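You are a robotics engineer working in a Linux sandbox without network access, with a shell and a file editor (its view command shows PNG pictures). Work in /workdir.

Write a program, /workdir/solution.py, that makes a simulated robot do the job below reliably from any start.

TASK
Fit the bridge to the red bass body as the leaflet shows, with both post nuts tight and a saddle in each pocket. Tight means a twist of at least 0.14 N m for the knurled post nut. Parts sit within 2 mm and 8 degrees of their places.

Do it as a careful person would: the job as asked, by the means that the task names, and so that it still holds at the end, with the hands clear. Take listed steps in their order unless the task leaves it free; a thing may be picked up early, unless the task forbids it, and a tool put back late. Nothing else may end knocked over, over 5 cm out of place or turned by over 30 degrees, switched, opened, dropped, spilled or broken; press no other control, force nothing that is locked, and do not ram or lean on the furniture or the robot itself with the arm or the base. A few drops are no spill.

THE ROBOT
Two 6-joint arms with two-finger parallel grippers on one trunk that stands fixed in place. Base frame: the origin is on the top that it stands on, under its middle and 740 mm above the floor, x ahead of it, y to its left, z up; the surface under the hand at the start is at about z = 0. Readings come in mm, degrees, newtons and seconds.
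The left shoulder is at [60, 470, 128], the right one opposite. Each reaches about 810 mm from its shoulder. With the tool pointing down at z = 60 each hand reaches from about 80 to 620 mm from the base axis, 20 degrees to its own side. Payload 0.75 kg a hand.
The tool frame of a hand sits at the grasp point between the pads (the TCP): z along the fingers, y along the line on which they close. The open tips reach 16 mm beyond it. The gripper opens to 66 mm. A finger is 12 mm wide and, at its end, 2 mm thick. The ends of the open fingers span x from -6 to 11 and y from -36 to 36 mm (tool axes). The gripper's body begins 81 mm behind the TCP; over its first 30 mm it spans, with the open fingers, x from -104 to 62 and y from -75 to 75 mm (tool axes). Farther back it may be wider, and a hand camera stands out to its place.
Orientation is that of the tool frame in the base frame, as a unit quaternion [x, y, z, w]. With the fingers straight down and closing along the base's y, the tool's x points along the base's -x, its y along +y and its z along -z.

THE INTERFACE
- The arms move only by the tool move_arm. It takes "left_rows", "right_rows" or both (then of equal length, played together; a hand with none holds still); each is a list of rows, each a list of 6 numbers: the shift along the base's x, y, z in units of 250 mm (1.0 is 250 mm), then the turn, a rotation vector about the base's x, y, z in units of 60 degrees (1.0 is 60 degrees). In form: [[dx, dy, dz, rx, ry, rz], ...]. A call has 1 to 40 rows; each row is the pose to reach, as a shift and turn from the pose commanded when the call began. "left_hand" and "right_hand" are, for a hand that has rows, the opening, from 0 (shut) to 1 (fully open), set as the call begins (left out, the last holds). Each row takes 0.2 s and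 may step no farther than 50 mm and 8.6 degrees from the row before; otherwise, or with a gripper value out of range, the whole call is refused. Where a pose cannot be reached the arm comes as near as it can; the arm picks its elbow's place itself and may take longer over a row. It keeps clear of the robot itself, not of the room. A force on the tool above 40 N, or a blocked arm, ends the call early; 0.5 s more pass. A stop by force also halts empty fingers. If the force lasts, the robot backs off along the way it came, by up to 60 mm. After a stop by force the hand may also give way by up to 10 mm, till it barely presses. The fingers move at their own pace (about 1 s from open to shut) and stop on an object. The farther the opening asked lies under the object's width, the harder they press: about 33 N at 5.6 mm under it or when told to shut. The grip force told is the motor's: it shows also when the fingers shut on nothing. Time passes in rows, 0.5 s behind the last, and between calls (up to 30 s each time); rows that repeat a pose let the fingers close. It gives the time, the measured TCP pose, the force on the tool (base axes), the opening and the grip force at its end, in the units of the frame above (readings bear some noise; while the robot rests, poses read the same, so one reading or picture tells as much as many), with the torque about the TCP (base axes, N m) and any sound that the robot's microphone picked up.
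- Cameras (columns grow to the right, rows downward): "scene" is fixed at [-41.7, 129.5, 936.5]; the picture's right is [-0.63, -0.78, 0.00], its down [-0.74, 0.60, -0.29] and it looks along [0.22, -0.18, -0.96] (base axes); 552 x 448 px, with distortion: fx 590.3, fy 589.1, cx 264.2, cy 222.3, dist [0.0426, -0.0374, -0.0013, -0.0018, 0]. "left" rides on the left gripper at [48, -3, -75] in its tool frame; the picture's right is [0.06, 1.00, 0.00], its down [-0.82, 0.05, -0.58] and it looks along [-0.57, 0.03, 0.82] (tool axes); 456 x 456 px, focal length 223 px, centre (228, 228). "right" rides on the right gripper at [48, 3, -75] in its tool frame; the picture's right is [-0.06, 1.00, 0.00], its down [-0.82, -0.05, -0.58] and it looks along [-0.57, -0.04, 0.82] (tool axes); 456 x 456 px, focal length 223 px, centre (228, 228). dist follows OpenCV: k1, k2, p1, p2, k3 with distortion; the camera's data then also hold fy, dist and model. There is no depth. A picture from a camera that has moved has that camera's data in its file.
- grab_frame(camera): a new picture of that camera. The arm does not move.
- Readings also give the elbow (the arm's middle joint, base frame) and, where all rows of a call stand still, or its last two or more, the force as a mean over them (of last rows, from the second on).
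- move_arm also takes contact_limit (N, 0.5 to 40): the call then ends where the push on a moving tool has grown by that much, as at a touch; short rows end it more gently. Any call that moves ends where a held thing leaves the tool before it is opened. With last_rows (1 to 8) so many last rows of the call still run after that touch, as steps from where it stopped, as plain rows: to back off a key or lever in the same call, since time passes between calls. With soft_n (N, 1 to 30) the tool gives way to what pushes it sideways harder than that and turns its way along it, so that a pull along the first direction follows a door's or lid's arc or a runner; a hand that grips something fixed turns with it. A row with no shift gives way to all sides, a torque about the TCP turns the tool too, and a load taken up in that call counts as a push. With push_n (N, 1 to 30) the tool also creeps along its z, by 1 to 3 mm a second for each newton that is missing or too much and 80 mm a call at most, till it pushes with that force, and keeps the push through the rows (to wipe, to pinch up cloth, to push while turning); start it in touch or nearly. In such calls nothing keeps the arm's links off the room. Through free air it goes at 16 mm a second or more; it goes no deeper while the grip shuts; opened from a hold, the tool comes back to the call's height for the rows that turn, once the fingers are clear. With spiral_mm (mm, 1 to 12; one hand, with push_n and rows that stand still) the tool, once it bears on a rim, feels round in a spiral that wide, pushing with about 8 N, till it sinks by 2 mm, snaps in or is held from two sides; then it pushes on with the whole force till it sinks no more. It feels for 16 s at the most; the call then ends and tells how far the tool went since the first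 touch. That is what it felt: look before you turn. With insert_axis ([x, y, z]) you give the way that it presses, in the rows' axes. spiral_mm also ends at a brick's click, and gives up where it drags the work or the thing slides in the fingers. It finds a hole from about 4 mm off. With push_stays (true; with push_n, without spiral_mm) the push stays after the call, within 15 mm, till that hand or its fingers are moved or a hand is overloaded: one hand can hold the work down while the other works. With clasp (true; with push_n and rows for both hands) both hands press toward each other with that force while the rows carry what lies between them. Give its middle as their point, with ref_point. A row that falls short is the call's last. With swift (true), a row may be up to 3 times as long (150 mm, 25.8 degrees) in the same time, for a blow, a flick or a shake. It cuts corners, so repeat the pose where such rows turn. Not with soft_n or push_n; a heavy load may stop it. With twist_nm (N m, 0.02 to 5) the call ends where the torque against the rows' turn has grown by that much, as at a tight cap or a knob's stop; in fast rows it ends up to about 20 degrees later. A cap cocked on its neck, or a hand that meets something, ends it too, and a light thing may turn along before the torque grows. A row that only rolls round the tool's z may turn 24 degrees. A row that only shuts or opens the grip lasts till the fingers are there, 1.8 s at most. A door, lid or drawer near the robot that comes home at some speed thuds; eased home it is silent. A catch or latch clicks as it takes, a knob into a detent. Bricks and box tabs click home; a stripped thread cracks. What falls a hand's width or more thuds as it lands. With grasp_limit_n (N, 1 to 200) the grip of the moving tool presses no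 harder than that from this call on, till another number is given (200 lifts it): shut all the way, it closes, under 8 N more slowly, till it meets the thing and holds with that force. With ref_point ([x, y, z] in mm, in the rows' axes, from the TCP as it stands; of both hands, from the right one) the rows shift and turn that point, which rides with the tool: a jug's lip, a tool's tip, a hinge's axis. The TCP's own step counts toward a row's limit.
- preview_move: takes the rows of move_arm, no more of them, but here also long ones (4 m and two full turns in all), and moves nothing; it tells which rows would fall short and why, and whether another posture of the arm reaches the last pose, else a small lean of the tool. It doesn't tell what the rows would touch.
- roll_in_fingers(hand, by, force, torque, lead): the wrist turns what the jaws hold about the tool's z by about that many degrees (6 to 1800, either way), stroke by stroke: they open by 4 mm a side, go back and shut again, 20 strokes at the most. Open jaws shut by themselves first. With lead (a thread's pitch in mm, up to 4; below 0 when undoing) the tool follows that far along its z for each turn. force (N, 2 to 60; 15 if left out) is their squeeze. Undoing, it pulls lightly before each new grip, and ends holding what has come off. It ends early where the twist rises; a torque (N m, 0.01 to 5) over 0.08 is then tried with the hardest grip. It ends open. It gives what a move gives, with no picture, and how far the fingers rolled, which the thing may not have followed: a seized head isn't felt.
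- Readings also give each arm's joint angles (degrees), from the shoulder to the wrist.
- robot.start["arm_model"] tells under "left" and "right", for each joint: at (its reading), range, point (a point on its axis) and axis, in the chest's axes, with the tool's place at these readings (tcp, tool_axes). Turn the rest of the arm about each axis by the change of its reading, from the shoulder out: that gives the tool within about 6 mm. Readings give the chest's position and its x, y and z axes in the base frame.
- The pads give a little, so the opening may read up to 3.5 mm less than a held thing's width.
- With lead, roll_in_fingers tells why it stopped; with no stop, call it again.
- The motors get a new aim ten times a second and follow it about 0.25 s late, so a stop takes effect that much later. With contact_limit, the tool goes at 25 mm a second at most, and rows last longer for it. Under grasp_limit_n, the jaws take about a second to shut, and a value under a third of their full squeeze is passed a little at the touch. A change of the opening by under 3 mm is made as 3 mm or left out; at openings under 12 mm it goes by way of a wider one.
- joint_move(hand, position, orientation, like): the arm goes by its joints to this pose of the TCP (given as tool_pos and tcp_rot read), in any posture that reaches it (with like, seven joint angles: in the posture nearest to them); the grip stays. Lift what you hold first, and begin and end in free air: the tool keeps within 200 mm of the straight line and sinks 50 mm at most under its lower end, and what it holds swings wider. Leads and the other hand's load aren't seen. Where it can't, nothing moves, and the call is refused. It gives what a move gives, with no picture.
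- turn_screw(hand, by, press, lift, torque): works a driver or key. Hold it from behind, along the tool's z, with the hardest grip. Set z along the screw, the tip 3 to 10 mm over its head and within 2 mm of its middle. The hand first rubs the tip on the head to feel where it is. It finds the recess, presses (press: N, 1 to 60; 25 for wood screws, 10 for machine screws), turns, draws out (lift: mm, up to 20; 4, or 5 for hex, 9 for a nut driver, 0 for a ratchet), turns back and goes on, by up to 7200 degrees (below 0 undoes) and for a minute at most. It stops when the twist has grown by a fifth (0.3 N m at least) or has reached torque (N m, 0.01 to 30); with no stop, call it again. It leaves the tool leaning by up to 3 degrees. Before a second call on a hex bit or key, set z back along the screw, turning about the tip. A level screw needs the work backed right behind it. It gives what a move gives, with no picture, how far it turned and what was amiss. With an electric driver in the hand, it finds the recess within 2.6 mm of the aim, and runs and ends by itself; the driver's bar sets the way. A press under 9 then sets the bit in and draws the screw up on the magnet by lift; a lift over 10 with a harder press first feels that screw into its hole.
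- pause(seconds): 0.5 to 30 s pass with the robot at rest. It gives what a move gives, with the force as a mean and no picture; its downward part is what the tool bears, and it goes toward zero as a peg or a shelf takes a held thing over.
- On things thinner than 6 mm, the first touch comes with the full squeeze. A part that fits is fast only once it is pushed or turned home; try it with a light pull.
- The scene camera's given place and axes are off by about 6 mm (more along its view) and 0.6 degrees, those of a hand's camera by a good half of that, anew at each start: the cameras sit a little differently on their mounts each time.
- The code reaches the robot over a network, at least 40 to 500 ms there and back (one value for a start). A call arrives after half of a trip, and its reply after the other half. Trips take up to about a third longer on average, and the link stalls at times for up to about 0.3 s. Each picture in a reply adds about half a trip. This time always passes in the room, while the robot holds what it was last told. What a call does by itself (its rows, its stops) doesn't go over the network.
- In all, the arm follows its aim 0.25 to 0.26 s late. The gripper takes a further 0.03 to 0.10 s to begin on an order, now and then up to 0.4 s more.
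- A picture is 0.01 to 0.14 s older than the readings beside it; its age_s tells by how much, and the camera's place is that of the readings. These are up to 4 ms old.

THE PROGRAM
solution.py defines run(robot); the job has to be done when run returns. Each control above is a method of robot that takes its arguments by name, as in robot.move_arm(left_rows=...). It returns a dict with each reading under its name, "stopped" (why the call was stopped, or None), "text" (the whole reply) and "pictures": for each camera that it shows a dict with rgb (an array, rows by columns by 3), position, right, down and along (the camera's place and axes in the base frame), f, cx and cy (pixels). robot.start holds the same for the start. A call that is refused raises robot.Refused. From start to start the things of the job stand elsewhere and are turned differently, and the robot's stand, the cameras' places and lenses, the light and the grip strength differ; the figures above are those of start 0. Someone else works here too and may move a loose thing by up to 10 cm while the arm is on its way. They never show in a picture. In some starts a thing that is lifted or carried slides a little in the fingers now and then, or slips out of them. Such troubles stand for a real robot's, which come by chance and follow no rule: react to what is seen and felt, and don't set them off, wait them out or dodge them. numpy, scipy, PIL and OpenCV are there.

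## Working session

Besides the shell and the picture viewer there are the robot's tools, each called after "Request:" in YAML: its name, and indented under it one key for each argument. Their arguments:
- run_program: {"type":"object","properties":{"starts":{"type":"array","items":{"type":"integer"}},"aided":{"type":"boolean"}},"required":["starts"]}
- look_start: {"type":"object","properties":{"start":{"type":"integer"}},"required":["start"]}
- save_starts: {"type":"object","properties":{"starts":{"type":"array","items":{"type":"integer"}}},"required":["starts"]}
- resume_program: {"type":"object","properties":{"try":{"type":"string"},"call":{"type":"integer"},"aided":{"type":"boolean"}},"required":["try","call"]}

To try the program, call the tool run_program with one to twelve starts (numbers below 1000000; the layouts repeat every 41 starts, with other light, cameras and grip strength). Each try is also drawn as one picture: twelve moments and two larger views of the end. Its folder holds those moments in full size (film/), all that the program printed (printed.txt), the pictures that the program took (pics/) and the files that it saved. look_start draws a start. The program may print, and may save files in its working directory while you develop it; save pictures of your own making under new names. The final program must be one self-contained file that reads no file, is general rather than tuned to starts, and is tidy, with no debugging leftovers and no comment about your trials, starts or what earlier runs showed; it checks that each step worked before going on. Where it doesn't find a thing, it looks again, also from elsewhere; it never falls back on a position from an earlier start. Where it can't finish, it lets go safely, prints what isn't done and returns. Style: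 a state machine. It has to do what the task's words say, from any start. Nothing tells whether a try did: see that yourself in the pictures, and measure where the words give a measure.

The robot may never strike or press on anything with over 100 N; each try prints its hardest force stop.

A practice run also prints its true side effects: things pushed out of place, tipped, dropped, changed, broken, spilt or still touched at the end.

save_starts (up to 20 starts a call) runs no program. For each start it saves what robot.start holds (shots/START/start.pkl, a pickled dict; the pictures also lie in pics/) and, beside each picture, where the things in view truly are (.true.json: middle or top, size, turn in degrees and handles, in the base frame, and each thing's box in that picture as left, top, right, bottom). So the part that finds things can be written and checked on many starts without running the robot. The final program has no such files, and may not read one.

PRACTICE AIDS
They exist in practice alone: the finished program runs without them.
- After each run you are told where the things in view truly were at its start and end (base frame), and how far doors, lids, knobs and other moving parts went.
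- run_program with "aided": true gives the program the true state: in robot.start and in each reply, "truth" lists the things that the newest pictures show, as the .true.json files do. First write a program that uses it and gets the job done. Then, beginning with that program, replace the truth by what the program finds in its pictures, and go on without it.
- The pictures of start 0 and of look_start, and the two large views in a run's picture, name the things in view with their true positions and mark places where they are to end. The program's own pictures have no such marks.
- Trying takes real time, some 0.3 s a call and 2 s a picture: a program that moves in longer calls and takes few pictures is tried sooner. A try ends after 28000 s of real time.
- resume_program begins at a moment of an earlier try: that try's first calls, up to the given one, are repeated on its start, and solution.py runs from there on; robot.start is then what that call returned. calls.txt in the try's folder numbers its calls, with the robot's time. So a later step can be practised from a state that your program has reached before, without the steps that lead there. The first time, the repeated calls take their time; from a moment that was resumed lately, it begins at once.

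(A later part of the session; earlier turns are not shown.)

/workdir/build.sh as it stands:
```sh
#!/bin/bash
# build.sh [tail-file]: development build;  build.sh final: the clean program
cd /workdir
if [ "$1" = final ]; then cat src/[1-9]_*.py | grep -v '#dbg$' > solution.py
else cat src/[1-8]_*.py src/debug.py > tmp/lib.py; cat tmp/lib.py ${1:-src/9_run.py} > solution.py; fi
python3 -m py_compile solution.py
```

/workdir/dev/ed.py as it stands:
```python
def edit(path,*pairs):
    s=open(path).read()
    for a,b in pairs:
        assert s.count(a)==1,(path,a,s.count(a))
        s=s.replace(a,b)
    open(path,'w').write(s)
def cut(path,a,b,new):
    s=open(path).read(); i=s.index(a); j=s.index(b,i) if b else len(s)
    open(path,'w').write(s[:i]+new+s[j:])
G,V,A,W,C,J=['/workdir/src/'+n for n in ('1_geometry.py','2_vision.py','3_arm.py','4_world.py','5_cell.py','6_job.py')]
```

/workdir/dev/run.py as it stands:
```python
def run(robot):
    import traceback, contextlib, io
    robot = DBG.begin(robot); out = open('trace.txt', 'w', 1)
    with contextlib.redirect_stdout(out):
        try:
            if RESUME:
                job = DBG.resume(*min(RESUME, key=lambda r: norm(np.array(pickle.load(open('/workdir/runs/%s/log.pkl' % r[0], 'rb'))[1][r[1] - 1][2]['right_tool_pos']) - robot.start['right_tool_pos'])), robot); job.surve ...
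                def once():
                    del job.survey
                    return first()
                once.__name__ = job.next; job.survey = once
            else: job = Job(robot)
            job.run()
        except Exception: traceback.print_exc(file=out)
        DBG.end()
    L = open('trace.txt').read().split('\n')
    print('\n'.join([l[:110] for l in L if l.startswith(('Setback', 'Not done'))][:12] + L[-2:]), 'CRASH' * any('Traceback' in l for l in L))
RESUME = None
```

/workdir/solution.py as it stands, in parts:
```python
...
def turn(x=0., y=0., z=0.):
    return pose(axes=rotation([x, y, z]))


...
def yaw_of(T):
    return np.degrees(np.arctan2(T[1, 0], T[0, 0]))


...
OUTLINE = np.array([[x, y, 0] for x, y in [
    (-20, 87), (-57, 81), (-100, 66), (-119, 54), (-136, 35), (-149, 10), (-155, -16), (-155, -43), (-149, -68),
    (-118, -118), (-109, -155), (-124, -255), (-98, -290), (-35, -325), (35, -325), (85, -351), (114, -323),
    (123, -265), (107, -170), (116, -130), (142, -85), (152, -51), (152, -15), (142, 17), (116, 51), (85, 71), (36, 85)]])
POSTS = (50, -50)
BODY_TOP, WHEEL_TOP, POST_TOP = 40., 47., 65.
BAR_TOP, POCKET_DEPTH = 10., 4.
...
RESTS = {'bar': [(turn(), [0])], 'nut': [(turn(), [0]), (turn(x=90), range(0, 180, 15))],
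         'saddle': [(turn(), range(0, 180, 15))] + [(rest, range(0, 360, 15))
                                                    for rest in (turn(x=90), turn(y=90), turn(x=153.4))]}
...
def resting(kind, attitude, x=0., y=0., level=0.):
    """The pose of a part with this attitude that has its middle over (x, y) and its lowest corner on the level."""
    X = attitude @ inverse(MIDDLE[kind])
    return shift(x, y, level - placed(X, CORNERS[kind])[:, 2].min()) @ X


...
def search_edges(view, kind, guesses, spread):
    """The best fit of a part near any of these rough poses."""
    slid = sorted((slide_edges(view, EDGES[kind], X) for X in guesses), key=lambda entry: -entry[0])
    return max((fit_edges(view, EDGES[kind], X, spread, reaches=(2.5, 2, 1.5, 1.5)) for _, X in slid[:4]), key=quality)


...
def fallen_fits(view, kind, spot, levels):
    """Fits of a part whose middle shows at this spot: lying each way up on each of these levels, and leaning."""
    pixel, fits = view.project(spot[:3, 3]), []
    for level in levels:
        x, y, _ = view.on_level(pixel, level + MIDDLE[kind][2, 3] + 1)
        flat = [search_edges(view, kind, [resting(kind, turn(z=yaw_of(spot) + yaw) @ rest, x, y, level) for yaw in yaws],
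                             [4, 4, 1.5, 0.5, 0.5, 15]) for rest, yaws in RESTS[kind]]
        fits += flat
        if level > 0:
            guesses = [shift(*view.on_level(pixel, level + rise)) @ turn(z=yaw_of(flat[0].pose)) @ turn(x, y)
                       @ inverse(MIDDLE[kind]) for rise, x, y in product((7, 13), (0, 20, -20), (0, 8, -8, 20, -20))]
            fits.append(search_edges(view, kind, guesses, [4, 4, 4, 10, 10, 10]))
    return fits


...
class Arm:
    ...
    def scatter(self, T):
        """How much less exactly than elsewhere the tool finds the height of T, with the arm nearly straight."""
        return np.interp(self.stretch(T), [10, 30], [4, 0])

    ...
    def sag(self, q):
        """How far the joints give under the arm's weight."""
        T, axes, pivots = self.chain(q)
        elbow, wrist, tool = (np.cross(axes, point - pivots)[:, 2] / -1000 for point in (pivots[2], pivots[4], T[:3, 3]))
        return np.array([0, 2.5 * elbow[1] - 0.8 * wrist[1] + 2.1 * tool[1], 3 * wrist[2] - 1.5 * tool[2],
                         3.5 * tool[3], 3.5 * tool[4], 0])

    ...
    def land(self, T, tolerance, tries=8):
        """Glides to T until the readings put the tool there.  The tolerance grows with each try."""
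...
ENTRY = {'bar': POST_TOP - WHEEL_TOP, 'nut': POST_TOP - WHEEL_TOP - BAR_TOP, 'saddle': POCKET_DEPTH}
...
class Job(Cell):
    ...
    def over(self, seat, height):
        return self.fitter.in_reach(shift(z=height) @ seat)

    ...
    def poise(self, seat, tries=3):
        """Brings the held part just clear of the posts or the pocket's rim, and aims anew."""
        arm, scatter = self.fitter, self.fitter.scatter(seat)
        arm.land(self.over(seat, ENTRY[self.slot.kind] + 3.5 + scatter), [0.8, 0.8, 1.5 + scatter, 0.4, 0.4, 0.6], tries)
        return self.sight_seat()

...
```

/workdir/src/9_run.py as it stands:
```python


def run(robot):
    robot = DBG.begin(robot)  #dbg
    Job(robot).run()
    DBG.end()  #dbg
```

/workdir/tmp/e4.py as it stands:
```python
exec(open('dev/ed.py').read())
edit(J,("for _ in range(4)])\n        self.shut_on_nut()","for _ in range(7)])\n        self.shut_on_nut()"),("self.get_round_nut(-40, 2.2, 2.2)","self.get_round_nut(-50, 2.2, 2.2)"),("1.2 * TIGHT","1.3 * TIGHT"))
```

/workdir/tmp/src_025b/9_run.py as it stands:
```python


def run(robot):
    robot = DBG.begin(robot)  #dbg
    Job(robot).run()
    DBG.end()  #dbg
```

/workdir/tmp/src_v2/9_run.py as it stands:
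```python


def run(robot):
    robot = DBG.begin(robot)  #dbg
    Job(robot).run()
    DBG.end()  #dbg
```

```bash
cd /workdir; python3 - <<'E'
exec(open('dev/ed.py').read())
edit(V,('''    (-20, 87), (-57, 81), (-100, 66), (-119, 54), (-136, 35), (-149, 10), (-155, -16), (-155, -43), (-149, -68),
    (-118, -118), (-109, -155), (-124, -255), (-98, -290), (-35, -325), (35, -325), (85, -351), (114, -323),
    (123, -265), (107, -170), (116, -130), (142, -85), (152, -51), (152, -15), (142, 17), (116, 51), (85, 71), (36, 85)]])
''','''    (-20, 87), (-57, 81), (-100, 66), (-119, 54), (-136, 35), (-149, 10), (-155, -16), (-155, -43), (-149, -68),
    (-118, -118), (-109, -155), (-124, -255), (-98, -290), (-35, -325), (35, -325), (85, -351), (114, -323),
    (123, -265), (107, -170), (116, -130), (142, -85), (152, -51), (152, -15), (142, 17), (116, 51), (85, 71),
    (36, 85)]])
'''),('''        flat = [search_edges(view, kind, [resting(kind, turn(z=yaw_of(spot) + yaw) @ rest, x, y, level) for yaw in yaws],
                             [4, 4, 1.5, 0.5, 0.5, 15]) for rest, yaws in RESTS[kind]]
''','''        ways = [[resting(kind, turn(z=yaw_of(spot) + yaw) @ rest, x, y, level) for yaw in yaws]
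                for rest, yaws in RESTS[kind]]
        flat = [search_edges(view, kind, guesses, [4, 4, 1.5, 0.5, 0.5, 15]) for guesses in ways]
'''))
edit(A,("elbow, wrist, tool = (np.cross(axes, point - pivots)[:, 2] / -1000 for point in (pivots[2], pivots[4], T[:3, 3]))","elbow, wrist, tool = (np.cross(axes, p - pivots)[:, 2] / -1000 for p in (pivots[2], pivots[4], T[:3, 3]))"))
edit(J,('''        arm, scatter = self.fitter, self.fitter.scatter(seat)
        arm.land(self.over(seat, ENTRY[self.slot.kind] + 3.5 + scatter), [0.8, 0.8, 1.5 + scatter, 0.4, 0.4, 0.6], tries)
''','''        scatter = self.fitter.scatter(seat)
        above = self.over(seat, ENTRY[self.slot.kind] + 3.5 + scatter)
        self.fitter.land(above, [0.8, 0.8, 1.5 + scatter, 0.4, 0.4, 0.6], tries)
'''))
E
./build.sh final; awk 'length>120' solution.py; python3 - <<'E'
# unused names / undefined globals
import ast,builtins,re
src=open('/workdir/solution.py').read(); t=ast.parse(src)
defs=[n.name for n in ast.walk(t) if isinstance(n,(ast.FunctionDef,ast.ClassDef))]+[x.id for n in t.body if isinstance(n,ast.Assign) for g in n.targets for x in ast.walk(g) if isinstance(x,ast.Name)]
print('once only:',[d for d in set(defs) if len(re.findall(r'\b'+d+r'\b',src))<2])
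import symtable
def walk(s):
    yield s
    for c in s.get_children(): yield from walk(c)
top=symtable.symtable(src,'s','exec'); g={x.get_name() for x in top.get_symbols() if x.is_assigned() or x.is_imported() or x.is_namespace()}
print('undefined:',{x.get_name() for s in walk(top) for x in s.get_symbols() if x.is_global() and x.is_referenced() and x.get_name() not in g and not hasattr(builtins,x.get_name())})
print('unused locals:',[(s.get_name(),x.get_name()) for s in walk(top) if s.get_type()=='function' for x in s.get_symbols() if x.is_local() and not x.is_referenced() and x.get_name() not in('_','self') and not any(x.get_name() in [y.get_name() for y in c.get_symbols()] for c in walk(s) if c is not s)])
E
./build.sh dev/run.py
```

```text
once only: []
undefined: set()
unused locals: [('genexpr', '.0'), ('pocket_rim', 'middle'), ('pocket_rim', 'half'), ('saddle_edges', 'b'), ('lambda', 'eye'), ('lambda', 'eye'), ('genexpr', '.0'), ('genexpr', '.0'), ('likely_spots', 'inner'), ('likely_spots', 'covered'), ('genexpr', '.0'), ('genexpr', 'half'), ('fallen_fits', 'x'), ('fallen_fits', 'y'), ('fallen_fits', 'rest'), ('fit_in_all', 'spread'), ('genexpr', '.0'), ('genexpr', '.0'), ('genexpr', '.0'), ('genexpr', '.0'), ('hand_hull', 'opening'), ('route', 'hull'), ('route', 'height'), ('route', 'radius'), ('genexpr', '.0'), ('lambda', 'eye'), ('genexpr', '.0'), ('genexpr', '.0'), ('notice', 'table'), ('notice', 'around'), ('genexpr', '.0'), ('genexpr', '.0'), ('genexpr', '.0'), ('lambda', 'eye'), ('lambda', 'eye'), ('genexpr', '.0'), ('others', 'part'), ('genexpr', '.0'), ('genexpr', '.0'), ('roomiest_plan', 'cost'), ('genexpr', '.0'), ('genexpr', '.0'), ('genexpr', '.0'), ('genexpr', '.0'), ('genexpr', '.0'), ('genexpr', '.0'), ('genexpr', '.0'), ('genexpr', '.0'), ('genexpr',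 '.0'), ('genexpr', '.0'), ('review', 'view')]
```

Request:
run_program:
  starts: [19,20,22,25,26,27,29,30,31,32,33,35]
  aided: true

```text
start 19: the program ran to its end; ended at 1894 s after 531 calls; force stops 0; side effects: none; picture: runs/048_start19/film.png
truly, at the start (base frame, mm): bridge bar middle [421.0, 76.0, 5.0], turned 80.0 degrees; brass saddle middle [471.0, 132.0, 8.0], turned 14.0 degrees; brass saddle middle [246.0, 105.0, 8.0], turned 58.0 degrees; brass saddle middle [121.0, 125.0, 8.0], turned -20.0 degrees; brass saddle middle [100.0, 10.0, 8.0], turned -46.0 degrees; knurled post nut middle [192.0, -60.0, 5.0], turned 68.0 degrees; knurled post nut middle [321.0, 80.0, 5.0], turned 82.0 degrees; pole piece middle [301.0, 209.0, 19.0], turned 90.0 degrees; pole piece middle [265.0, 209.0, 19.0], turned 90.0 degrees; pole piece middle [301.0, 243.0, 19.0], turned 90.0 degrees; pole piece middle [265.0, 243.0, 19.0], turned 90.0 degrees; red bass body middle [383.0, -224.0, 32.0], turned -90.0 degrees; pole piece middle [301.0, 277.0, 19.0], turned 90.0 degrees; pole piece middle [265.0, 277.0, 19.0], turned 90.0 degrees; wound coil middle [368.0, 260.0, 6.0], turned -88.0 degrees; pole piece middle [301.0, 311.0, 19.0], turned 90.0 degrees
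truly, at the end (base frame, mm): bridge bar middle [381.0, -90.0, 52.0], turned 91.0 degrees; brass saddle middle [371.0, -89.0, 60.0], turned -90.0 degrees; brass saddle middle [409.0, -92.0, 60.0], turned 91.0 degrees; brass saddle middle [390.0, -90.0, 60.0], turned -89.0 degrees; brass saddle middle [352.0, -87.0, 60.0], turned -89.0 degrees; knurled post nut middle [430.0, -89.0, 62.0], turned -55.0 degrees; knurled post nut middle [330.0, -90.0, 62.0], turned -84.0 degrees; pole piece middle [301.0, 311.0, 19.0], turned 90.0 degrees; pole piece middle [265.0, 311.0, 19.0], turned 90.0 degrees; pole piece middle [301.0, 277.0, 19.0], turned 90.0 degrees; pole piece middle [265.0, 277.0, 19.0], turned 90.0 degrees; pole piece middle [301.0, 243.0, 19.0], turned 90.0 degrees; pole piece middle [265.0, 243.0, 19.0], turned 90.0 degrees; wound coil middle [368.0, 260.0, 6.0], turned -88.0 degrees; pole piece middle [301.0, 209.0, 19.0], turned 90.0 degrees; pole piece middle [265.0, 209.0, 19.0], turned 90.0 degrees
Setback: the saddle is not as it was
calls 531 real s 1598 cpu 59

start 20: the program ran to its end; ended at 2052 s after 578 calls; force stops 1, the hardest at 40 N; side effects: none; picture: runs/048_start20/film.png
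truly, at the start (base frame, mm): bridge bar middle [437.0, -60.0, 5.0], turned -78.0 degrees; brass saddle middle [348.0, -1.0, 8.0], turned -40.0 degrees; brass saddle middle [372.0, 71.0, 8.0], turned -55.0 degrees; brass saddle middle [507.0, 108.0, 8.0], turned 28.0 degrees; brass saddle middle [383.0, 22.0, 8.0], turned -8.0 degrees; knurled post nut middle [430.0, 3.0, 5.0], turned 133.0 degrees; knurled post nut middle [445.0, 83.0, 5.0], turned -88.0 degrees; pole piece middle [301.0, 109.0, 19.0], turned 90.0 degrees; pole piece middle [301.0, 143.0, 19.0], turned 90.0 degrees; pole piece middle [265.0, 109.0, 19.0], turned 90.0 degrees; pole piece middle [301.0, 177.0, 19.0], turned 90.0 degrees; pole piece middle [265.0, 143.0, 19.0], turned 90.0 degrees; pole piece middle [265.0, 177.0, 19.0], turned 90.0 degrees; wound coil middle [368.0, 160.0, 6.0], turned -88.0 degrees; pole piece middle [301.0, 211.0, 19.0], turned 90.0 degrees; pole piece middle [265.0, 211.0, 19.0], turned 90.0 degrees
truly, at the end (base frame, mm): bridge bar middle [375.0, -200.0, 52.0], turned -88.0 degrees; brass saddle middle [404.0, -202.0, 60.0], turned -88.0 degrees; brass saddle middle [385.0, -201.0, 60.0], turned -88.0 degrees; brass saddle middle [347.0, -198.0, 60.0], turned 92.0 degrees; brass saddle middle [366.0, -199.0, 60.0], turned -88.0 degrees; knurled post nut middle [325.0, -203.0, 62.0], turned -86.0 degrees; knurled post nut middle [425.0, -199.0, 62.0], turned 132.0 degrees; red bass body middle [380.0, -335.0, 32.0], turned -88.0 degrees; pole piece middle [301.0, 211.0, 19.0], turned 90.0 degrees; pole piece middle [301.0, 177.0, 19.0], turned 90.0 degrees; pole piece middle [265.0, 177.0, 19.0], turned 90.0 degrees; pole piece middle [301.0, 143.0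, 19.0], turned 90.0 degrees; wound coil middle [368.0, 160.0, 6.0], turned -88.0 degrees; pole piece middle [265.0, 143.0, 19.0], turned 90.0 degrees; pickup leaflet middle [642.0, 350.0, 133.0], turned -90.0 degrees; wound coil middle [428.0, 160.0, 6.0], turned -93.0 degrees
Setback: the bar is not as it was
Setback: the fingers do not get round the bar
Setback: the fingers do not get round the bar
Setback: the right arm: stopped in row 3 (right hand): the force on the tool passed its limit at 40 N (the rea
calls 578 real s 1745 cpu 72

start 22: the program ran to its end; ended at 1139 s after 362 calls; force stops 0; side effects: none; picture: runs/048_start22/film.png
truly, at the start (base frame, mm): bridge bar middle [423.0, -104.0, 5.0], turned -86.0 degrees; brass saddle middle [151.0, -160.0, 8.0], turned -113.0 degrees; brass saddle middle [277.0, -128.0, 8.0], turned -41.0 degrees; brass saddle middle [441.0, 38.0, 8.0], turned 90.0 degrees; brass saddle middle [405.0, -6.0, 8.0], turned 154.0 degrees; knurled post nut middle [191.0, -136.0, 5.0], turned -20.0 degrees; knurled post nut middle [107.0, -18.0, 5.0], turned 138.0 degrees; pole piece middle [301.0, 59.0, 19.0], turned 90.0 degrees; pole piece middle [265.0, 59.0, 19.0], turned 90.0 degrees; pole piece middle [301.0, 93.0, 19.0], turned 90.0 degrees; pole piece middle [265.0, 93.0, 19.0], turned 90.0 degrees; pole piece middle [301.0, 127.0, 19.0], turned 90.0 degrees; pole piece middle [265.0, 127.0, 19.0], turned 90.0 degrees; pole piece middle [301.0, 161.0, 19.0], turned 90.0 degrees; pole piece middle [265.0, 161.0, 19.0], turned 90.0 degrees; wound coil middle [368.0, 110.0, 6.0], turned -88.0 degrees
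truly, at the end (base frame, mm): bridge bar middle [377.0, -241.0, 52.0], turned -89.0 degrees; brass saddle middle [405.0, -243.0, 60.0], turned -89.0 degrees; brass saddle middle [367.0, -240.0, 60.0], turned -89.0 degrees; brass saddle middle [348.0, -238.0, 60.0], turned 91.0 degrees; brass saddle middle [386.0, -242.0, 60.0], turned 91.0 degrees; knurled post nut middle [427.0, -240.0, 62.0], turned 152.0 degrees; knurled post nut middle [327.0, -242.0, 62.0], turned 0.0 degrees; red bass body middle [379.0, -375.0, 32.0], turned -89.0 degrees; pole piece middle [301.0, 161.0, 19.0], turned 90.0 degrees; pole piece middle [265.0, 161.0, 19.0], turned 90.0 degrees; pole piece middle [301.0, 127.0, 19.0], turned 90.0 degrees; pole piece middle [265.0, 127.0, 19.0], turned 90.0 degrees; pickup leaflet middle [642.0, 300.0, 133.0], turned -90.0 degrees; bridge leaflet middle [645.0, -240.0, 133.0], turned -90.0 degrees; wound coil middle [368.0, 110.0, 6.0], turned -88.0 degrees; pole piece middle [301.0, 93.0, 19.0], turned 90.0 degrees
Setback: the saddle is not as it was
calls 362 real s 1089 cpu 29

start 25: the program ran to its end; ended at 1650 s after 598 calls; force stops 0; side effects: none; picture: runs/048_start25/film.png
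truly, at the start (base frame, mm): bridge bar middle [425.0, -67.0, 5.0], turned -92.0 degrees; brass saddle middle [282.0, -61.0, 8.0], turned 140.0 degrees; brass saddle middle [115.0, -107.0, 8.0], turned -97.0 degrees; brass saddle middle [328.0, 58.0, 8.0], turned -38.0 degrees; brass saddle middle [338.0, -77.0, 8.0], turned 20.0 degrees; knurled post nut middle [291.0, 47.0, 5.0], turned -23.0 degrees; knurled post nut middle [356.0, 3.0, 5.0], turned -161.0 degrees; red bass body middle [383.0, -324.0, 32.0], turned -90.0 degrees; pole piece middle [301.0, 109.0, 19.0], turned 90.0 degrees; pole piece middle [265.0, 109.0, 19.0], turned 90.0 degrees; pole piece middle [301.0, 143.0, 19.0], turned 90.0 degrees; pole piece middle [265.0, 143.0, 19.0], turned 90.0 degrees; wound coil middle [368.0, 160.0, 6.0], turned -88.0 degrees; pole piece middle [301.0, 177.0, 19.0], turned 90.0 degrees; wound coil middle [428.0, 160.0, 6.0], turned -93.0 degrees; pole piece middle [265.0, 177.0, 19.0], turned 90.0 degrees
truly, at the end (base frame, mm): bridge bar middle [379.0, -190.0, 52.0], turned -89.0 degrees; brass saddle middle [388.0, -190.0, 60.0], turned 90.0 degrees; brass saddle middle [407.0, -192.0, 60.0], turned -90.0 degrees; brass saddle middle [370.0, -189.0, 60.0], turned -89.0 degrees; brass saddle middle [351.0, -187.0, 60.0], turned -89.0 degrees; knurled post nut middle [329.0, -191.0, 62.0], turned -153.0 degrees; knurled post nut middle [429.0, -190.0, 62.0], turned 9.0 degrees; red bass body middle [380.0, -325.0, 32.0], turned -89.0 degrees; pole piece middle [301.0, 211.0, 19.0], turned 90.0 degrees; pole piece middle [265.0, 211.0, 19.0], turned 90.0 degrees; pole piece middle [301.0, 177.0, 19.0], turned 90.0 degrees; pole piece middle [265.0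, 177.0, 19.0], turned 90.0 degrees; wound coil middle [368.0, 160.0, 6.0], turned -88.0 degrees; pole piece middle [301.0, 143.0, 19.0], turned 90.0 degrees; pickup leaflet middle [642.0, 350.0, 133.0], turned -90.0 degrees; pole piece middle [265.0, 143.0, 19.0], turned 90.0 degrees
Setback: the saddle is not as it was
calls 598 real s 1592 cpu 33

start 26: the program ran to its end; ended at 1331 s after 434 calls; force stops 1, the hardest at 40 N; side effects: none; picture: runs/048_start26/film.png
truly, at the start (base frame, mm): bridge bar middle [391.0, -111.0, 5.0], turned -85.0 degrees; brass saddle middle [361.0, -177.0, 8.0], turned 82.0 degrees; brass saddle middle [359.0, -20.0, 8.0], turned 94.0 degrees; brass saddle middle [140.0, -186.0, 8.0], turned -179.0 degrees; brass saddle middle [238.0, -161.0, 8.0], turned 110.0 degrees; knurled post nut middle [416.0, -25.0, 5.0], turned 146.0 degrees; knurled post nut middle [518.0, -92.0, 5.0], turned -7.0 degrees; pole piece middle [301.0, 43.0, 19.0], turned 90.0 degrees; pole piece middle [301.0, 9.0, 19.0], turned 90.0 degrees; pole piece middle [301.0, 77.0, 19.0], turned 90.0 degrees; wound coil middle [368.0, 60.0, 6.0], turned -88.0 degrees; pole piece middle [265.0, 43.0, 19.0], turned 90.0 degrees; pole piece middle [265.0, 9.0, 19.0], turned 90.0 degrees; pole piece middle [301.0, 111.0, 19.0], turned 90.0 degrees; pole piece middle [265.0, 77.0, 19.0], turned 90.0 degrees; wound coil middle [428.0, 60.0, 6.0], turned -93.0 degrees
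truly, at the end (base frame, mm): bridge bar middle [380.0, -289.0, 52.0], turned -89.0 degrees; brass saddle middle [351.0, -286.0, 60.0], turned 90.0 degrees; brass saddle middle [370.0, -288.0, 60.0], turned 91.0 degrees; brass saddle middle [409.0, -291.0, 60.0], turned 91.0 degrees; brass saddle middle [390.0, -290.0, 60.0], turned 91.0 degrees; knurled post nut middle [431.0, -288.0, 62.0], turned -34.0 degrees; knurled post nut middle [331.0, -289.0, 62.0], turned -1.0 degrees; red bass body middle [381.0, -423.0, 32.0], turned -89.0 degrees; pole piece middle [301.0, 111.0, 19.0], turned 90.0 degrees; bridge leaflet middle [642.0, -280.0, 133.0], turned -90.0 degrees; pickup leaflet middle [642.0, 250.0, 133.0], turned -90.0 degrees; pole piece middle [301.0, 77.0, 19.0], turned 90.0 degrees; pole piece middle [265.0, 77.0, 19.0], turned 90.0 degrees; wound coil middle [368.0, 60.0, 6.0], turned -88.0 degrees; pole piece middle [301.0, 43.0, 19.0], turned 90.0 degrees; pole piece middle [265.0, 43.0, 19.0], turned 90.0 degrees
calls 434 real s 1241 cpu 37

start 27: the program ran to its end; ended at 1380 s after 457 calls; force stops 0; side effects: none; picture: runs/048_start27/film.png
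truly, at the start (base frame, mm): bridge bar middle [462.0, -17.0, 5.0], turned -82.0 degrees; brass saddle middle [185.0, 11.0, 8.0], turned 93.0 degrees; brass saddle middle [253.0, 9.0, 8.0], turned -172.0 degrees; brass saddle middle [350.0, 32.0, 8.0], turned -89.0 degrees; brass saddle middle [147.0, -162.0, 8.0], turned -113.0 degrees; knurled post nut middle [482.0, 93.0, 5.0], turned -14.0 degrees; knurled post nut middle [357.0, -50.0, 5.0], turned 129.0 degrees; pole piece middle [301.0, 109.0, 19.0], turned 90.0 degrees; pole piece middle [265.0, 109.0, 19.0], turned 90.0 degrees; pole piece middle [301.0, 143.0, 19.0], turned 90.0 degrees; pole piece middle [265.0, 143.0, 19.0], turned 90.0 degrees; pole piece middle [301.0, 177.0, 19.0], turned 90.0 degrees; pole piece middle [265.0, 177.0, 19.0], turned 90.0 degrees; wound coil middle [368.0, 160.0, 6.0], turned -88.0 degrees; pole piece middle [301.0, 211.0, 19.0], turned 90.0 degrees; pole piece middle [265.0, 211.0, 19.0], turned 90.0 degrees
truly, at the end (base frame, mm): bridge bar middle [380.0, -190.0, 52.0], turned -90.0 degrees; brass saddle middle [409.0, -192.0, 60.0], turned 90.0 degrees; brass saddle middle [390.0, -191.0, 60.0], turned -89.0 degrees; brass saddle middle [352.0, -187.0, 60.0], turned -89.0 degrees; brass saddle middle [371.0, -189.0, 60.0], turned -90.0 degrees; knurled post nut middle [330.0, -190.0, 62.0], turned -169.0 degrees; knurled post nut middle [430.0, -189.0, 62.0], turned -39.0 degrees; red bass body middle [381.0, -324.0, 32.0], turned -90.0 degrees; pole piece middle [301.0, 211.0, 19.0], turned 90.0 degrees; pole piece middle [265.0, 211.0, 19.0], turned 90.0 degrees; pole piece middle [301.0, 177.0, 19.0], turned 90.0 degrees; pole piece middle [265.0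, 177.0, 19.0], turned 90.0 degrees; pole piece middle [301.0, 143.0, 19.0], turned 90.0 degrees; wound coil middle [368.0, 160.0, 6.0], turned -88.0 degrees; pole piece middle [265.0, 143.0, 19.0], turned 90.0 degrees; pickup leaflet middle [642.0, 350.0, 133.0], turned -90.0 degrees
calls 457 real s 1334 cpu 35

start 29: the program ran to its end; ended at 1534 s after 470 calls; force stops 0; side effects: none; picture: runs/048_start29/film.png
truly, at the start (base frame, mm): bridge bar middle [414.0, 104.0, 5.0], turned -91.0 degrees; brass saddle middle [425.0, 57.0, 8.0], turned -82.0 degrees; brass saddle middle [136.0, 115.0, 8.0], turned -116.0 degrees; brass saddle middle [315.0, 44.0, 8.0], turned -29.0 degrees; brass saddle middle [486.0, 54.0, 8.0], turned 124.0 degrees; knurled post nut middle [258.0, 80.0, 5.0], turned -109.0 degrees; knurled post nut middle [542.0, 181.0, 5.0], turned 90.0 degrees; pole piece middle [301.0, 209.0, 19.0], turned 90.0 degrees; pole piece middle [265.0, 209.0, 19.0], turned 90.0 degrees; pole piece middle [301.0, 243.0, 19.0], turned 90.0 degrees; pole piece middle [265.0, 243.0, 19.0], turned 90.0 degrees; pole piece middle [301.0, 277.0, 19.0], turned 90.0 degrees; pole piece middle [265.0, 277.0, 19.0], turned 90.0 degrees; pole piece middle [301.0, 311.0, 19.0], turned 90.0 degrees; pole piece middle [265.0, 311.0, 19.0], turned 90.0 degrees; wound coil middle [368.0, 260.0, 6.0], turned -88.0 degrees
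truly, at the end (base frame, mm): bridge bar middle [381.0, -90.0, 52.0], turned -89.0 degrees; brass saddle middle [391.0, -91.0, 60.0], turned -90.0 degrees; brass saddle middle [372.0, -89.0, 60.0], turned -89.0 degrees; brass saddle middle [410.0, -92.0, 60.0], turned -90.0 degrees; brass saddle middle [353.0, -87.0, 60.0], turned 90.0 degrees; knurled post nut middle [431.0, -89.0, 62.0], turned 89.0 degrees; knurled post nut middle [331.0, -90.0, 62.0], turned -25.0 degrees; pole piece middle [301.0, 311.0, 19.0], turned 90.0 degrees; pole piece middle [265.0, 311.0, 19.0], turned 90.0 degrees; pole piece middle [301.0, 277.0, 19.0], turned 90.0 degrees; pole piece middle [265.0, 277.0, 19.0], turned 90.0 degrees; pole piece middle [301.0, 243.0, 19.0], turned 90.0 degrees; pole piece middle [265.0, 243.0, 19.0], turned 90.0 degrees; wound coil middle [368.0, 260.0, 6.0], turned -88.0 degrees; pole piece middle [301.0, 209.0, 19.0], turned 90.0 degrees; wound coil middle [428.0, 260.0, 6.0], turned -93.0 degrees
calls 470 real s 1312 cpu 55

start 30: the program ran to its end; ended at 1721 s after 497 calls; force stops 0; side effects: none; picture: runs/048_start30/film.png
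truly, at the start (base frame, mm): bridge bar middle [456.0, 79.0, 5.0], turned -79.0 degrees; brass saddle middle [446.0, 178.0, 8.0], turned -86.0 degrees; brass saddle middle [351.0, 32.0, 8.0], turned 138.0 degrees; brass saddle middle [470.0, 210.0, 8.0], turned -116.0 degrees; knurled post nut middle [143.0, 12.0, 5.0], turned -152.0 degrees; knurled post nut middle [412.0, 23.0, 5.0], turned 168.0 degrees; red bass body middle [383.0, -224.0, 32.0], turned -90.0 degrees; pole piece middle [301.0, 209.0, 19.0], turned 90.0 degrees; pole piece middle [265.0, 209.0, 19.0], turned 90.0 degrees; pole piece middle [301.0, 243.0, 19.0], turned 90.0 degrees; pole piece middle [265.0, 243.0, 19.0], turned 90.0 degrees; pole piece middle [301.0, 277.0, 19.0], turned 90.0 degrees; wound coil middle [368.0, 260.0, 6.0], turned -88.0 degrees; pole piece middle [265.0, 277.0, 19.0], turned 90.0 degrees; wound coil middle [428.0, 260.0, 6.0], turned -93.0 degrees; pole piece middle [301.0, 311.0, 19.0], turned 90.0 degrees
truly, at the end (base frame, mm): bridge bar middle [382.0, -91.0, 52.0], turned -90.0 degrees; brass saddle middle [372.0, -91.0, 60.0], turned -91.0 degrees; brass saddle middle [410.0, -94.0, 60.0], turned -90.0 degrees; brass saddle middle [391.0, -93.0, 60.0], turned 90.0 degrees; brass saddle middle [353.0, -89.0, 60.0], turned -90.0 degrees; knurled post nut middle [431.0, -91.0, 62.0], turned -144.0 degrees; knurled post nut middle [331.0, -91.0, 62.0], turned 80.0 degrees; pole piece middle [301.0, 311.0, 19.0], turned 90.0 degrees; pole piece middle [265.0, 311.0, 19.0], turned 90.0 degrees; pole piece middle [301.0, 277.0, 19.0], turned 90.0 degrees; pole piece middle [265.0, 277.0, 19.0], turned 90.0 degrees; pole piece middle [301.0, 243.0, 19.0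], turned 90.0 degrees; pole piece middle [265.0, 243.0, 19.0], turned 90.0 degrees; wound coil middle [368.0, 260.0, 6.0], turned -88.0 degrees; pole piece middle [301.0, 209.0, 19.0], turned 90.0 degrees; wound coil middle [428.0, 260.0, 6.0], turned -93.0 degrees
Setback: the saddle is not as it was
calls 497 real s 1513 cpu 47

start 31: the program ran to its end; ended at 1702 s after 512 calls; force stops 0; side effects: none; picture: runs/048_start31/film.png
truly, at the start (base frame, mm): bridge bar middle [390.0, 107.0, 5.0], turned -90.0 degrees; brass saddle middle [439.0, 213.0, 8.0], turned 59.0 degrees; brass saddle middle [221.0, 132.0, 8.0], turned 169.0 degrees; brass saddle middle [421.0, 158.0, 8.0], turned -122.0 degrees; brass saddle middle [218.0, 72.0, 8.0], turned 44.0 degrees; knurled post nut middle [387.0, 204.0, 5.0], turned -177.0 degrees; knurled post nut middle [432.0, 68.0, 5.0], turned -176.0 degrees; red bass body middle [333.0, -174.0, 32.0], turned -90.0 degrees; pole piece middle [251.0, 259.0, 19.0], turned 90.0 degrees; wound coil middle [378.0, 310.0, 6.0], turned -93.0 degrees; wound coil middle [318.0, 310.0, 6.0], turned -88.0 degrees; pole piece middle [251.0, 293.0, 19.0], turned 90.0 degrees; pole piece middle [215.0, 259.0, 19.0], turned 90.0 degrees; pole piece middle [251.0, 327.0, 19.0], turned 90.0 degrees; pole piece middle [215.0, 293.0, 19.0], turned 90.0 degrees; bridge leaflet middle [592.0, -30.0, 133.0], turned -90.0 degrees
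truly, at the end (base frame, mm): bridge bar middle [331.0, -40.0, 52.0], turned -90.0 degrees; brass saddle middle [302.0, -37.0, 60.0], turned 90.0 degrees; brass saddle middle [340.0, -41.0, 60.0], turned 91.0 degrees; brass saddle middle [321.0, -39.0, 60.0], turned -89.0 degrees; brass saddle middle [359.0, -43.0, 60.0], turned 91.0 degrees; knurled post nut middle [380.0, -40.0, 62.0], turned 15.0 degrees; knurled post nut middle [280.0, -41.0, 62.0], turned 72.0 degrees; pole piece middle [251.0, 361.0, 19.0], turned 90.0 degrees; pole piece middle [251.0, 327.0, 19.0], turned 90.0 degrees; pole piece middle [215.0, 361.0, 19.0], turned 90.0 degrees; wound coil middle [318.0, 310.0, 6.0], turned -88.0 degrees; pole piece middle [251.0, 293.0, 19.0], turned 90.0 degrees; pole piece middle [215.0, 327.0, 19.0], turned 90.0 degrees; wound coil middle [378.0, 310.0, 6.0], turned -93.0 degrees; pole piece middle [215.0, 293.0, 19.0], turned 90.0 degrees; pole piece middle [251.0, 259.0, 19.0], turned 90.0 degrees
calls 512 real s 1497 cpu 52

start 32: the program ran to its end; ended at 1578 s after 474 calls; force stops 0; side effects: none; picture: runs/048_start32/film.png
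truly, at the start (base frame, mm): bridge bar middle [454.0, 64.0, 5.0], turned -96.0 degrees; brass saddle middle [204.0, 162.0, 8.0], turned 150.0 degrees; brass saddle middle [69.0, 72.0, 8.0], turned 21.0 degrees; brass saddle middle [303.0, 76.0, 8.0], turned 55.0 degrees; brass saddle middle [444.0, 135.0, 8.0], turned -157.0 degrees; knurled post nut middle [367.0, 144.0, 5.0], turned -11.0 degrees; knurled post nut middle [192.0, 95.0, 5.0], turned 10.0 degrees; pole piece middle [301.0, 209.0, 19.0], turned 90.0 degrees; pole piece middle [265.0, 209.0, 19.0], turned 90.0 degrees; pole piece middle [301.0, 243.0, 19.0], turned 90.0 degrees; pole piece middle [265.0, 243.0, 19.0], turned 90.0 degrees; pole piece middle [301.0, 277.0, 19.0], turned 90.0 degrees; pole piece middle [265.0, 277.0, 19.0], turned 90.0 degrees; wound coil middle [368.0, 260.0, 6.0], turned -88.0 degrees; pole piece middle [301.0, 311.0, 19.0], turned 90.0 degrees; red bass body middle [383.0, -224.0, 32.0], turned -90.0 degrees
truly, at the end (base frame, mm): bridge bar middle [381.0, -90.0, 52.0], turned -90.0 degrees; brass saddle middle [409.0, -93.0, 60.0], turned 90.0 degrees; brass saddle middle [352.0, -87.0, 60.0], turned 91.0 degrees; brass saddle middle [391.0, -91.0, 60.0], turned 90.0 degrees; brass saddle middle [371.0, -89.0, 60.0], turned -89.0 degrees; knurled post nut middle [331.0, -90.0, 62.0], turned -176.0 degrees; knurled post nut middle [431.0, -90.0, 62.0], turned -133.0 degrees; pole piece middle [301.0, 311.0, 19.0], turned 90.0 degrees; pole piece middle [265.0, 311.0, 19.0], turned 90.0 degrees; pole piece middle [301.0, 277.0, 19.0], turned 90.0 degrees; pole piece middle [265.0, 277.0, 19.0], turned 90.0 degrees; pole piece middle [301.0, 243.0, 19.0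], turned 90.0 degrees; pole piece middle [265.0, 243.0, 19.0], turned 90.0 degrees; wound coil middle [368.0, 260.0, 6.0], turned -88.0 degrees; pole piece middle [301.0, 209.0, 19.0], turned 90.0 degrees; wound coil middle [428.0, 260.0, 6.0], turned -93.0 degrees
Setback: the saddle is not as it was
calls 474 real s 1383 cpu 49

start 33: the program ran to its end; ended at 1872 s after 618 calls; force stops 1, the hardest at 50 N; side effects: none; picture: runs/048_start33/film.png
truly, at the start (base frame, mm): bridge bar middle [401.0, 181.0, 5.0], turned 86.0 degrees; brass saddle middle [391.0, 130.0, 8.0], turned -119.0 degrees; brass saddle middle [212.0, 82.0, 8.0], turned -153.0 degrees; brass saddle middle [56.0, 63.0, 8.0], turned -2.0 degrees; brass saddle middle [214.0, 181.0, 8.0], turned 83.0 degrees; knurled post nut middle [364.0, 81.0, 5.0], turned -76.0 degrees; knurled post nut middle [309.0, 127.0, 5.0], turned -22.0 degrees; red bass body middle [333.0, -174.0, 32.0], turned -90.0 degrees; wound coil middle [378.0, 310.0, 6.0], turned -93.0 degrees; bridge leaflet middle [601.0, -63.0, 133.0], turned -90.0 degrees; wound coil middle [318.0, 310.0, 6.0], turned -88.0 degrees; pole piece middle [251.0, 293.0, 19.0], turned 90.0 degrees; pole piece middle [251.0, 327.0, 19.0], turned 90.0 degrees; pole piece middle [251.0, 259.0, 19.0], turned 90.0 degrees; pole piece middle [251.0, 361.0, 19.0], turned 90.0 degrees; pole piece middle [215.0, 293.0, 19.0], turned 90.0 degrees
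truly, at the end (base frame, mm): bridge bar middle [328.0, -41.0, 52.0], turned 91.0 degrees; brass saddle middle [337.0, -41.0, 60.0], turned -89.0 degrees; brass saddle middle [357.0, -43.0, 60.0], turned -89.0 degrees; brass saddle middle [56.0, 63.0, 8.0], turned -2.0 degrees; brass saddle middle [318.0, -40.0, 60.0], turned 92.0 degrees; knurled post nut middle [377.0, -40.0, 62.0], turned 165.0 degrees; red bass body middle [330.0, -175.0, 32.0], turned -89.0 degrees
Setback: the fingers do not get round the saddle
Setback: the left arm: stopped in row 3 (left hand): the arm was blocked (arm near the robot's body); the comm
Setback: the left arm: stopped in row 7 (left hand): the force on the tool passed its limit at 50 N (the readi
Setback: the left arm: stopped in row 13 (left hand): the arm was blocked (arm near the robot's body); the com
Setback: row 1 steps farther than a row can; nothing moved
Setback: row 1 steps farther than a row can; nothing moved
Setback: row 9 steps farther than a row can; nothing moved
Setback: row 9 steps farther than a row can; nothing moved
Not done: the saddle at -28 mm along the bridge.
calls 614 real s 1554 cpu 59

start 35: the program ran to its end; ended at 1161 s after 370 calls; force stops 0; side effects: none; picture: runs/048_start35/film.png
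truly, at the start (base frame, mm): bridge bar middle [400.0, -59.0, 5.0], turned -96.0 degrees; brass saddle middle [345.0, 16.0, 8.0], turned -158.0 degrees; brass saddle middle [256.0, 43.0, 8.0], turned 167.0 degrees; brass saddle middle [280.0, -49.0, 8.0], turned -137.0 degrees; brass saddle middle [211.0, 5.0, 8.0], turned -120.0 degrees; knurled post nut middle [146.0, -101.0, 5.0], turned 146.0 degrees; knurled post nut middle [230.0, -76.0, 5.0], turned -101.0 degrees; pole piece middle [251.0, 109.0, 19.0], turned 90.0 degrees; pole piece middle [215.0, 109.0, 19.0], turned 90.0 degrees; red bass body middle [333.0, -324.0, 32.0], turned -90.0 degrees; pole piece middle [251.0, 143.0, 19.0], turned 90.0 degrees; pole piece middle [215.0, 143.0, 19.0], turned 90.0 degrees; wound coil middle [318.0, 160.0, 6.0], turned -88.0 degrees; pole piece middle [251.0, 177.0, 19.0], turned 90.0 degrees; pole piece middle [215.0, 177.0, 19.0], turned 90.0 degrees; wound coil middle [378.0, 160.0, 6.0], turned -93.0 degrees
truly, at the end (base frame, mm): bridge bar middle [329.0, -190.0, 52.0], turned -89.0 degrees; brass saddle middle [338.0, -191.0, 60.0], turned -90.0 degrees; brass saddle middle [300.0, -188.0, 60.0], turned 91.0 degrees; brass saddle middle [319.0, -190.0, 60.0], turned -89.0 degrees; brass saddle middle [357.0, -193.0, 60.0], turned -89.0 degrees; knurled post nut middle [379.0, -190.0, 62.0], turned -73.0 degrees; knurled post nut middle [279.0, -192.0, 62.0], turned 161.0 degrees; red bass body middle [330.0, -325.0, 32.0], turned -89.0 degrees; pickup leaflet middle [592.0, 350.0, 133.0], turned -90.0 degrees; pole piece middle [251.0, 211.0, 19.0], turned 90.0 degrees; pole piece middle [215.0, 211.0, 19.0], turned 90.0 degrees; pole piece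 middle [251.0, 177.0, 19.0], turned 90.0 degrees; pole piece middle [215.0, 177.0, 19.0], turned 90.0 degrees; wound coil middle [318.0, 160.0, 6.0], turned -88.0 degrees; wound coil middle [378.0, 160.0, 6.0], turned -93.0 degrees; pole piece middle [251.0, 143.0, 19.0], turned 90.0 degrees
calls 370 real s 1122 cpu 25
```

```bash
cd /workdir && ls && wc -l src/*.py && cat build.sh && cat dev/sum.sh dev/ev.sh && dev/sum.sh 048_start33 | tail -50
```

```text
__pycache__
build.sh
dev
pics
runs
shots
solution.py
src
start0
tmp
    93 src/1_geometry.py
   475 src/2_vision.py
   232 src/3_arm.py
   157 src/4_world.py
   400 src/5_cell.py
   524 src/6_job.py
     6 src/9_run.py
    94 src/debug.py
  1981 total
#!/bin/bash
# build.sh [tail-file]: development build;  build.sh final: the clean program
cd /workdir
if [ "$1" = final ]; then cat src/[1-9]_*.py | grep -v '#dbg$' > solution.py
else cat src/[1-8]_*.py src/debug.py > tmp/lib.py; cat tmp/lib.py ${1:-src/9_run.py} > solution.py; fi
python3 -m py_compile solution.py
#!/bin/bash
# sum.sh RUN...: states and events in short
for r in "$@"; do echo "=== $r"; python3 - $r <<'P'
import sys,re
out=[];prev=None;cnt=0
for l in open('/workdir/runs/%s/trace.txt'%sys.argv[1]):
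    m=re.match(r'#(\d+) == (\w+) ?(\d*)',l)
    if m:
        if m.group(2) in('choose','recover') or m.group(2)==prev=='screw': continue
        prev=m.group(2); out.append('%s%s@%s'%(m.group(2),m.group(3),m.group(1)) if prev not in('grasp','inspect') else prev[0])
    elif l.startswith(('Setback','Not ','DROP','Traceback','calls')) or 'Error' in l:
        if 'injected' not in l: out.append('\n ['+re.sub(r' from .*| \(right hand.*| \(left hand.*','',l.strip().replace('Setback: ',''))[:90]+']')
print(' '.join(out))
P
done
#!/bin/bash
# ev.sh RUN from to [pattern]: short events between calls
python3 - "$@" <<'P'
import sys,re
run,a,b=sys.argv[1],int(sys.argv[2]),int(sys.argv[3]); pat=sys.argv[4] if len(sys.argv)>4 else 'DROP|plan|judge|grasp off|Setback|roomiest|pluck off|new '
n=0
for l in open('/workdir/runs/%s/trace.txt'%run):
    m=re.match(r'\s*#(\d+)',l)
    if m: n=int(m.group(1))
    if a<=n<=b and re.search(pat,l):
        l=re.sub(r'(judge \[\([^)]*\), \([^)]*\)).*?\] \[',r'\1 [',l); l=re.sub(r'stopped in row.*','',l); l=re.sub(r'(\d)\.0\b',r'\1',l); l=re.sub(r'(\.\d)\d(?=[ \]])',r'\1',l) if 'judge' not in l else l
        print(re.sub(r' +',' ',l.strip())[:190])
P
=== 048_start33
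survey@0 approach0@38 g set_down0@48 approach0@54 g fit_bar0@68 i approach1@82 g set_down1@92 approach1@98 g start_nut1@109 screw1@123 tighten1@147 screw1@185 tighten1@210 approach2@239 g set_down2@250 approach2@256 g start_nut2@266 screw2@280 tighten2@328 approach3@356 g fit_saddle3@373 i approach4@386 g set_down4@398 approach4@404 g fit_saddle4@415 i approach5@426 g set_down5@436 approach5@442 g fit_saddle5@452 i approach6@465 g 
 [the fingers do not get round the saddle] examine6@501 
 [the left arm: stopped in row 3] examine6@505 pluck6@508 
 [the left arm: stopped in row 7] examine6@516 
 [the left arm: stopped in row 13] examine6@518 retrace6@523 search6@537 
 [row 1 steps farther than a row can; nothing moved] search6@551 
 [row 1 steps farther than a row can; nothing moved] search6@580 
 [row 9 steps farther than a row can; nothing moved] finish6@614 
 [row 9 steps farther than a row can; nothing moved] 
 [Not done: the saddle at -28 mm along the bridge.] 
 [calls 614 real s 1554 cpu 59]
```

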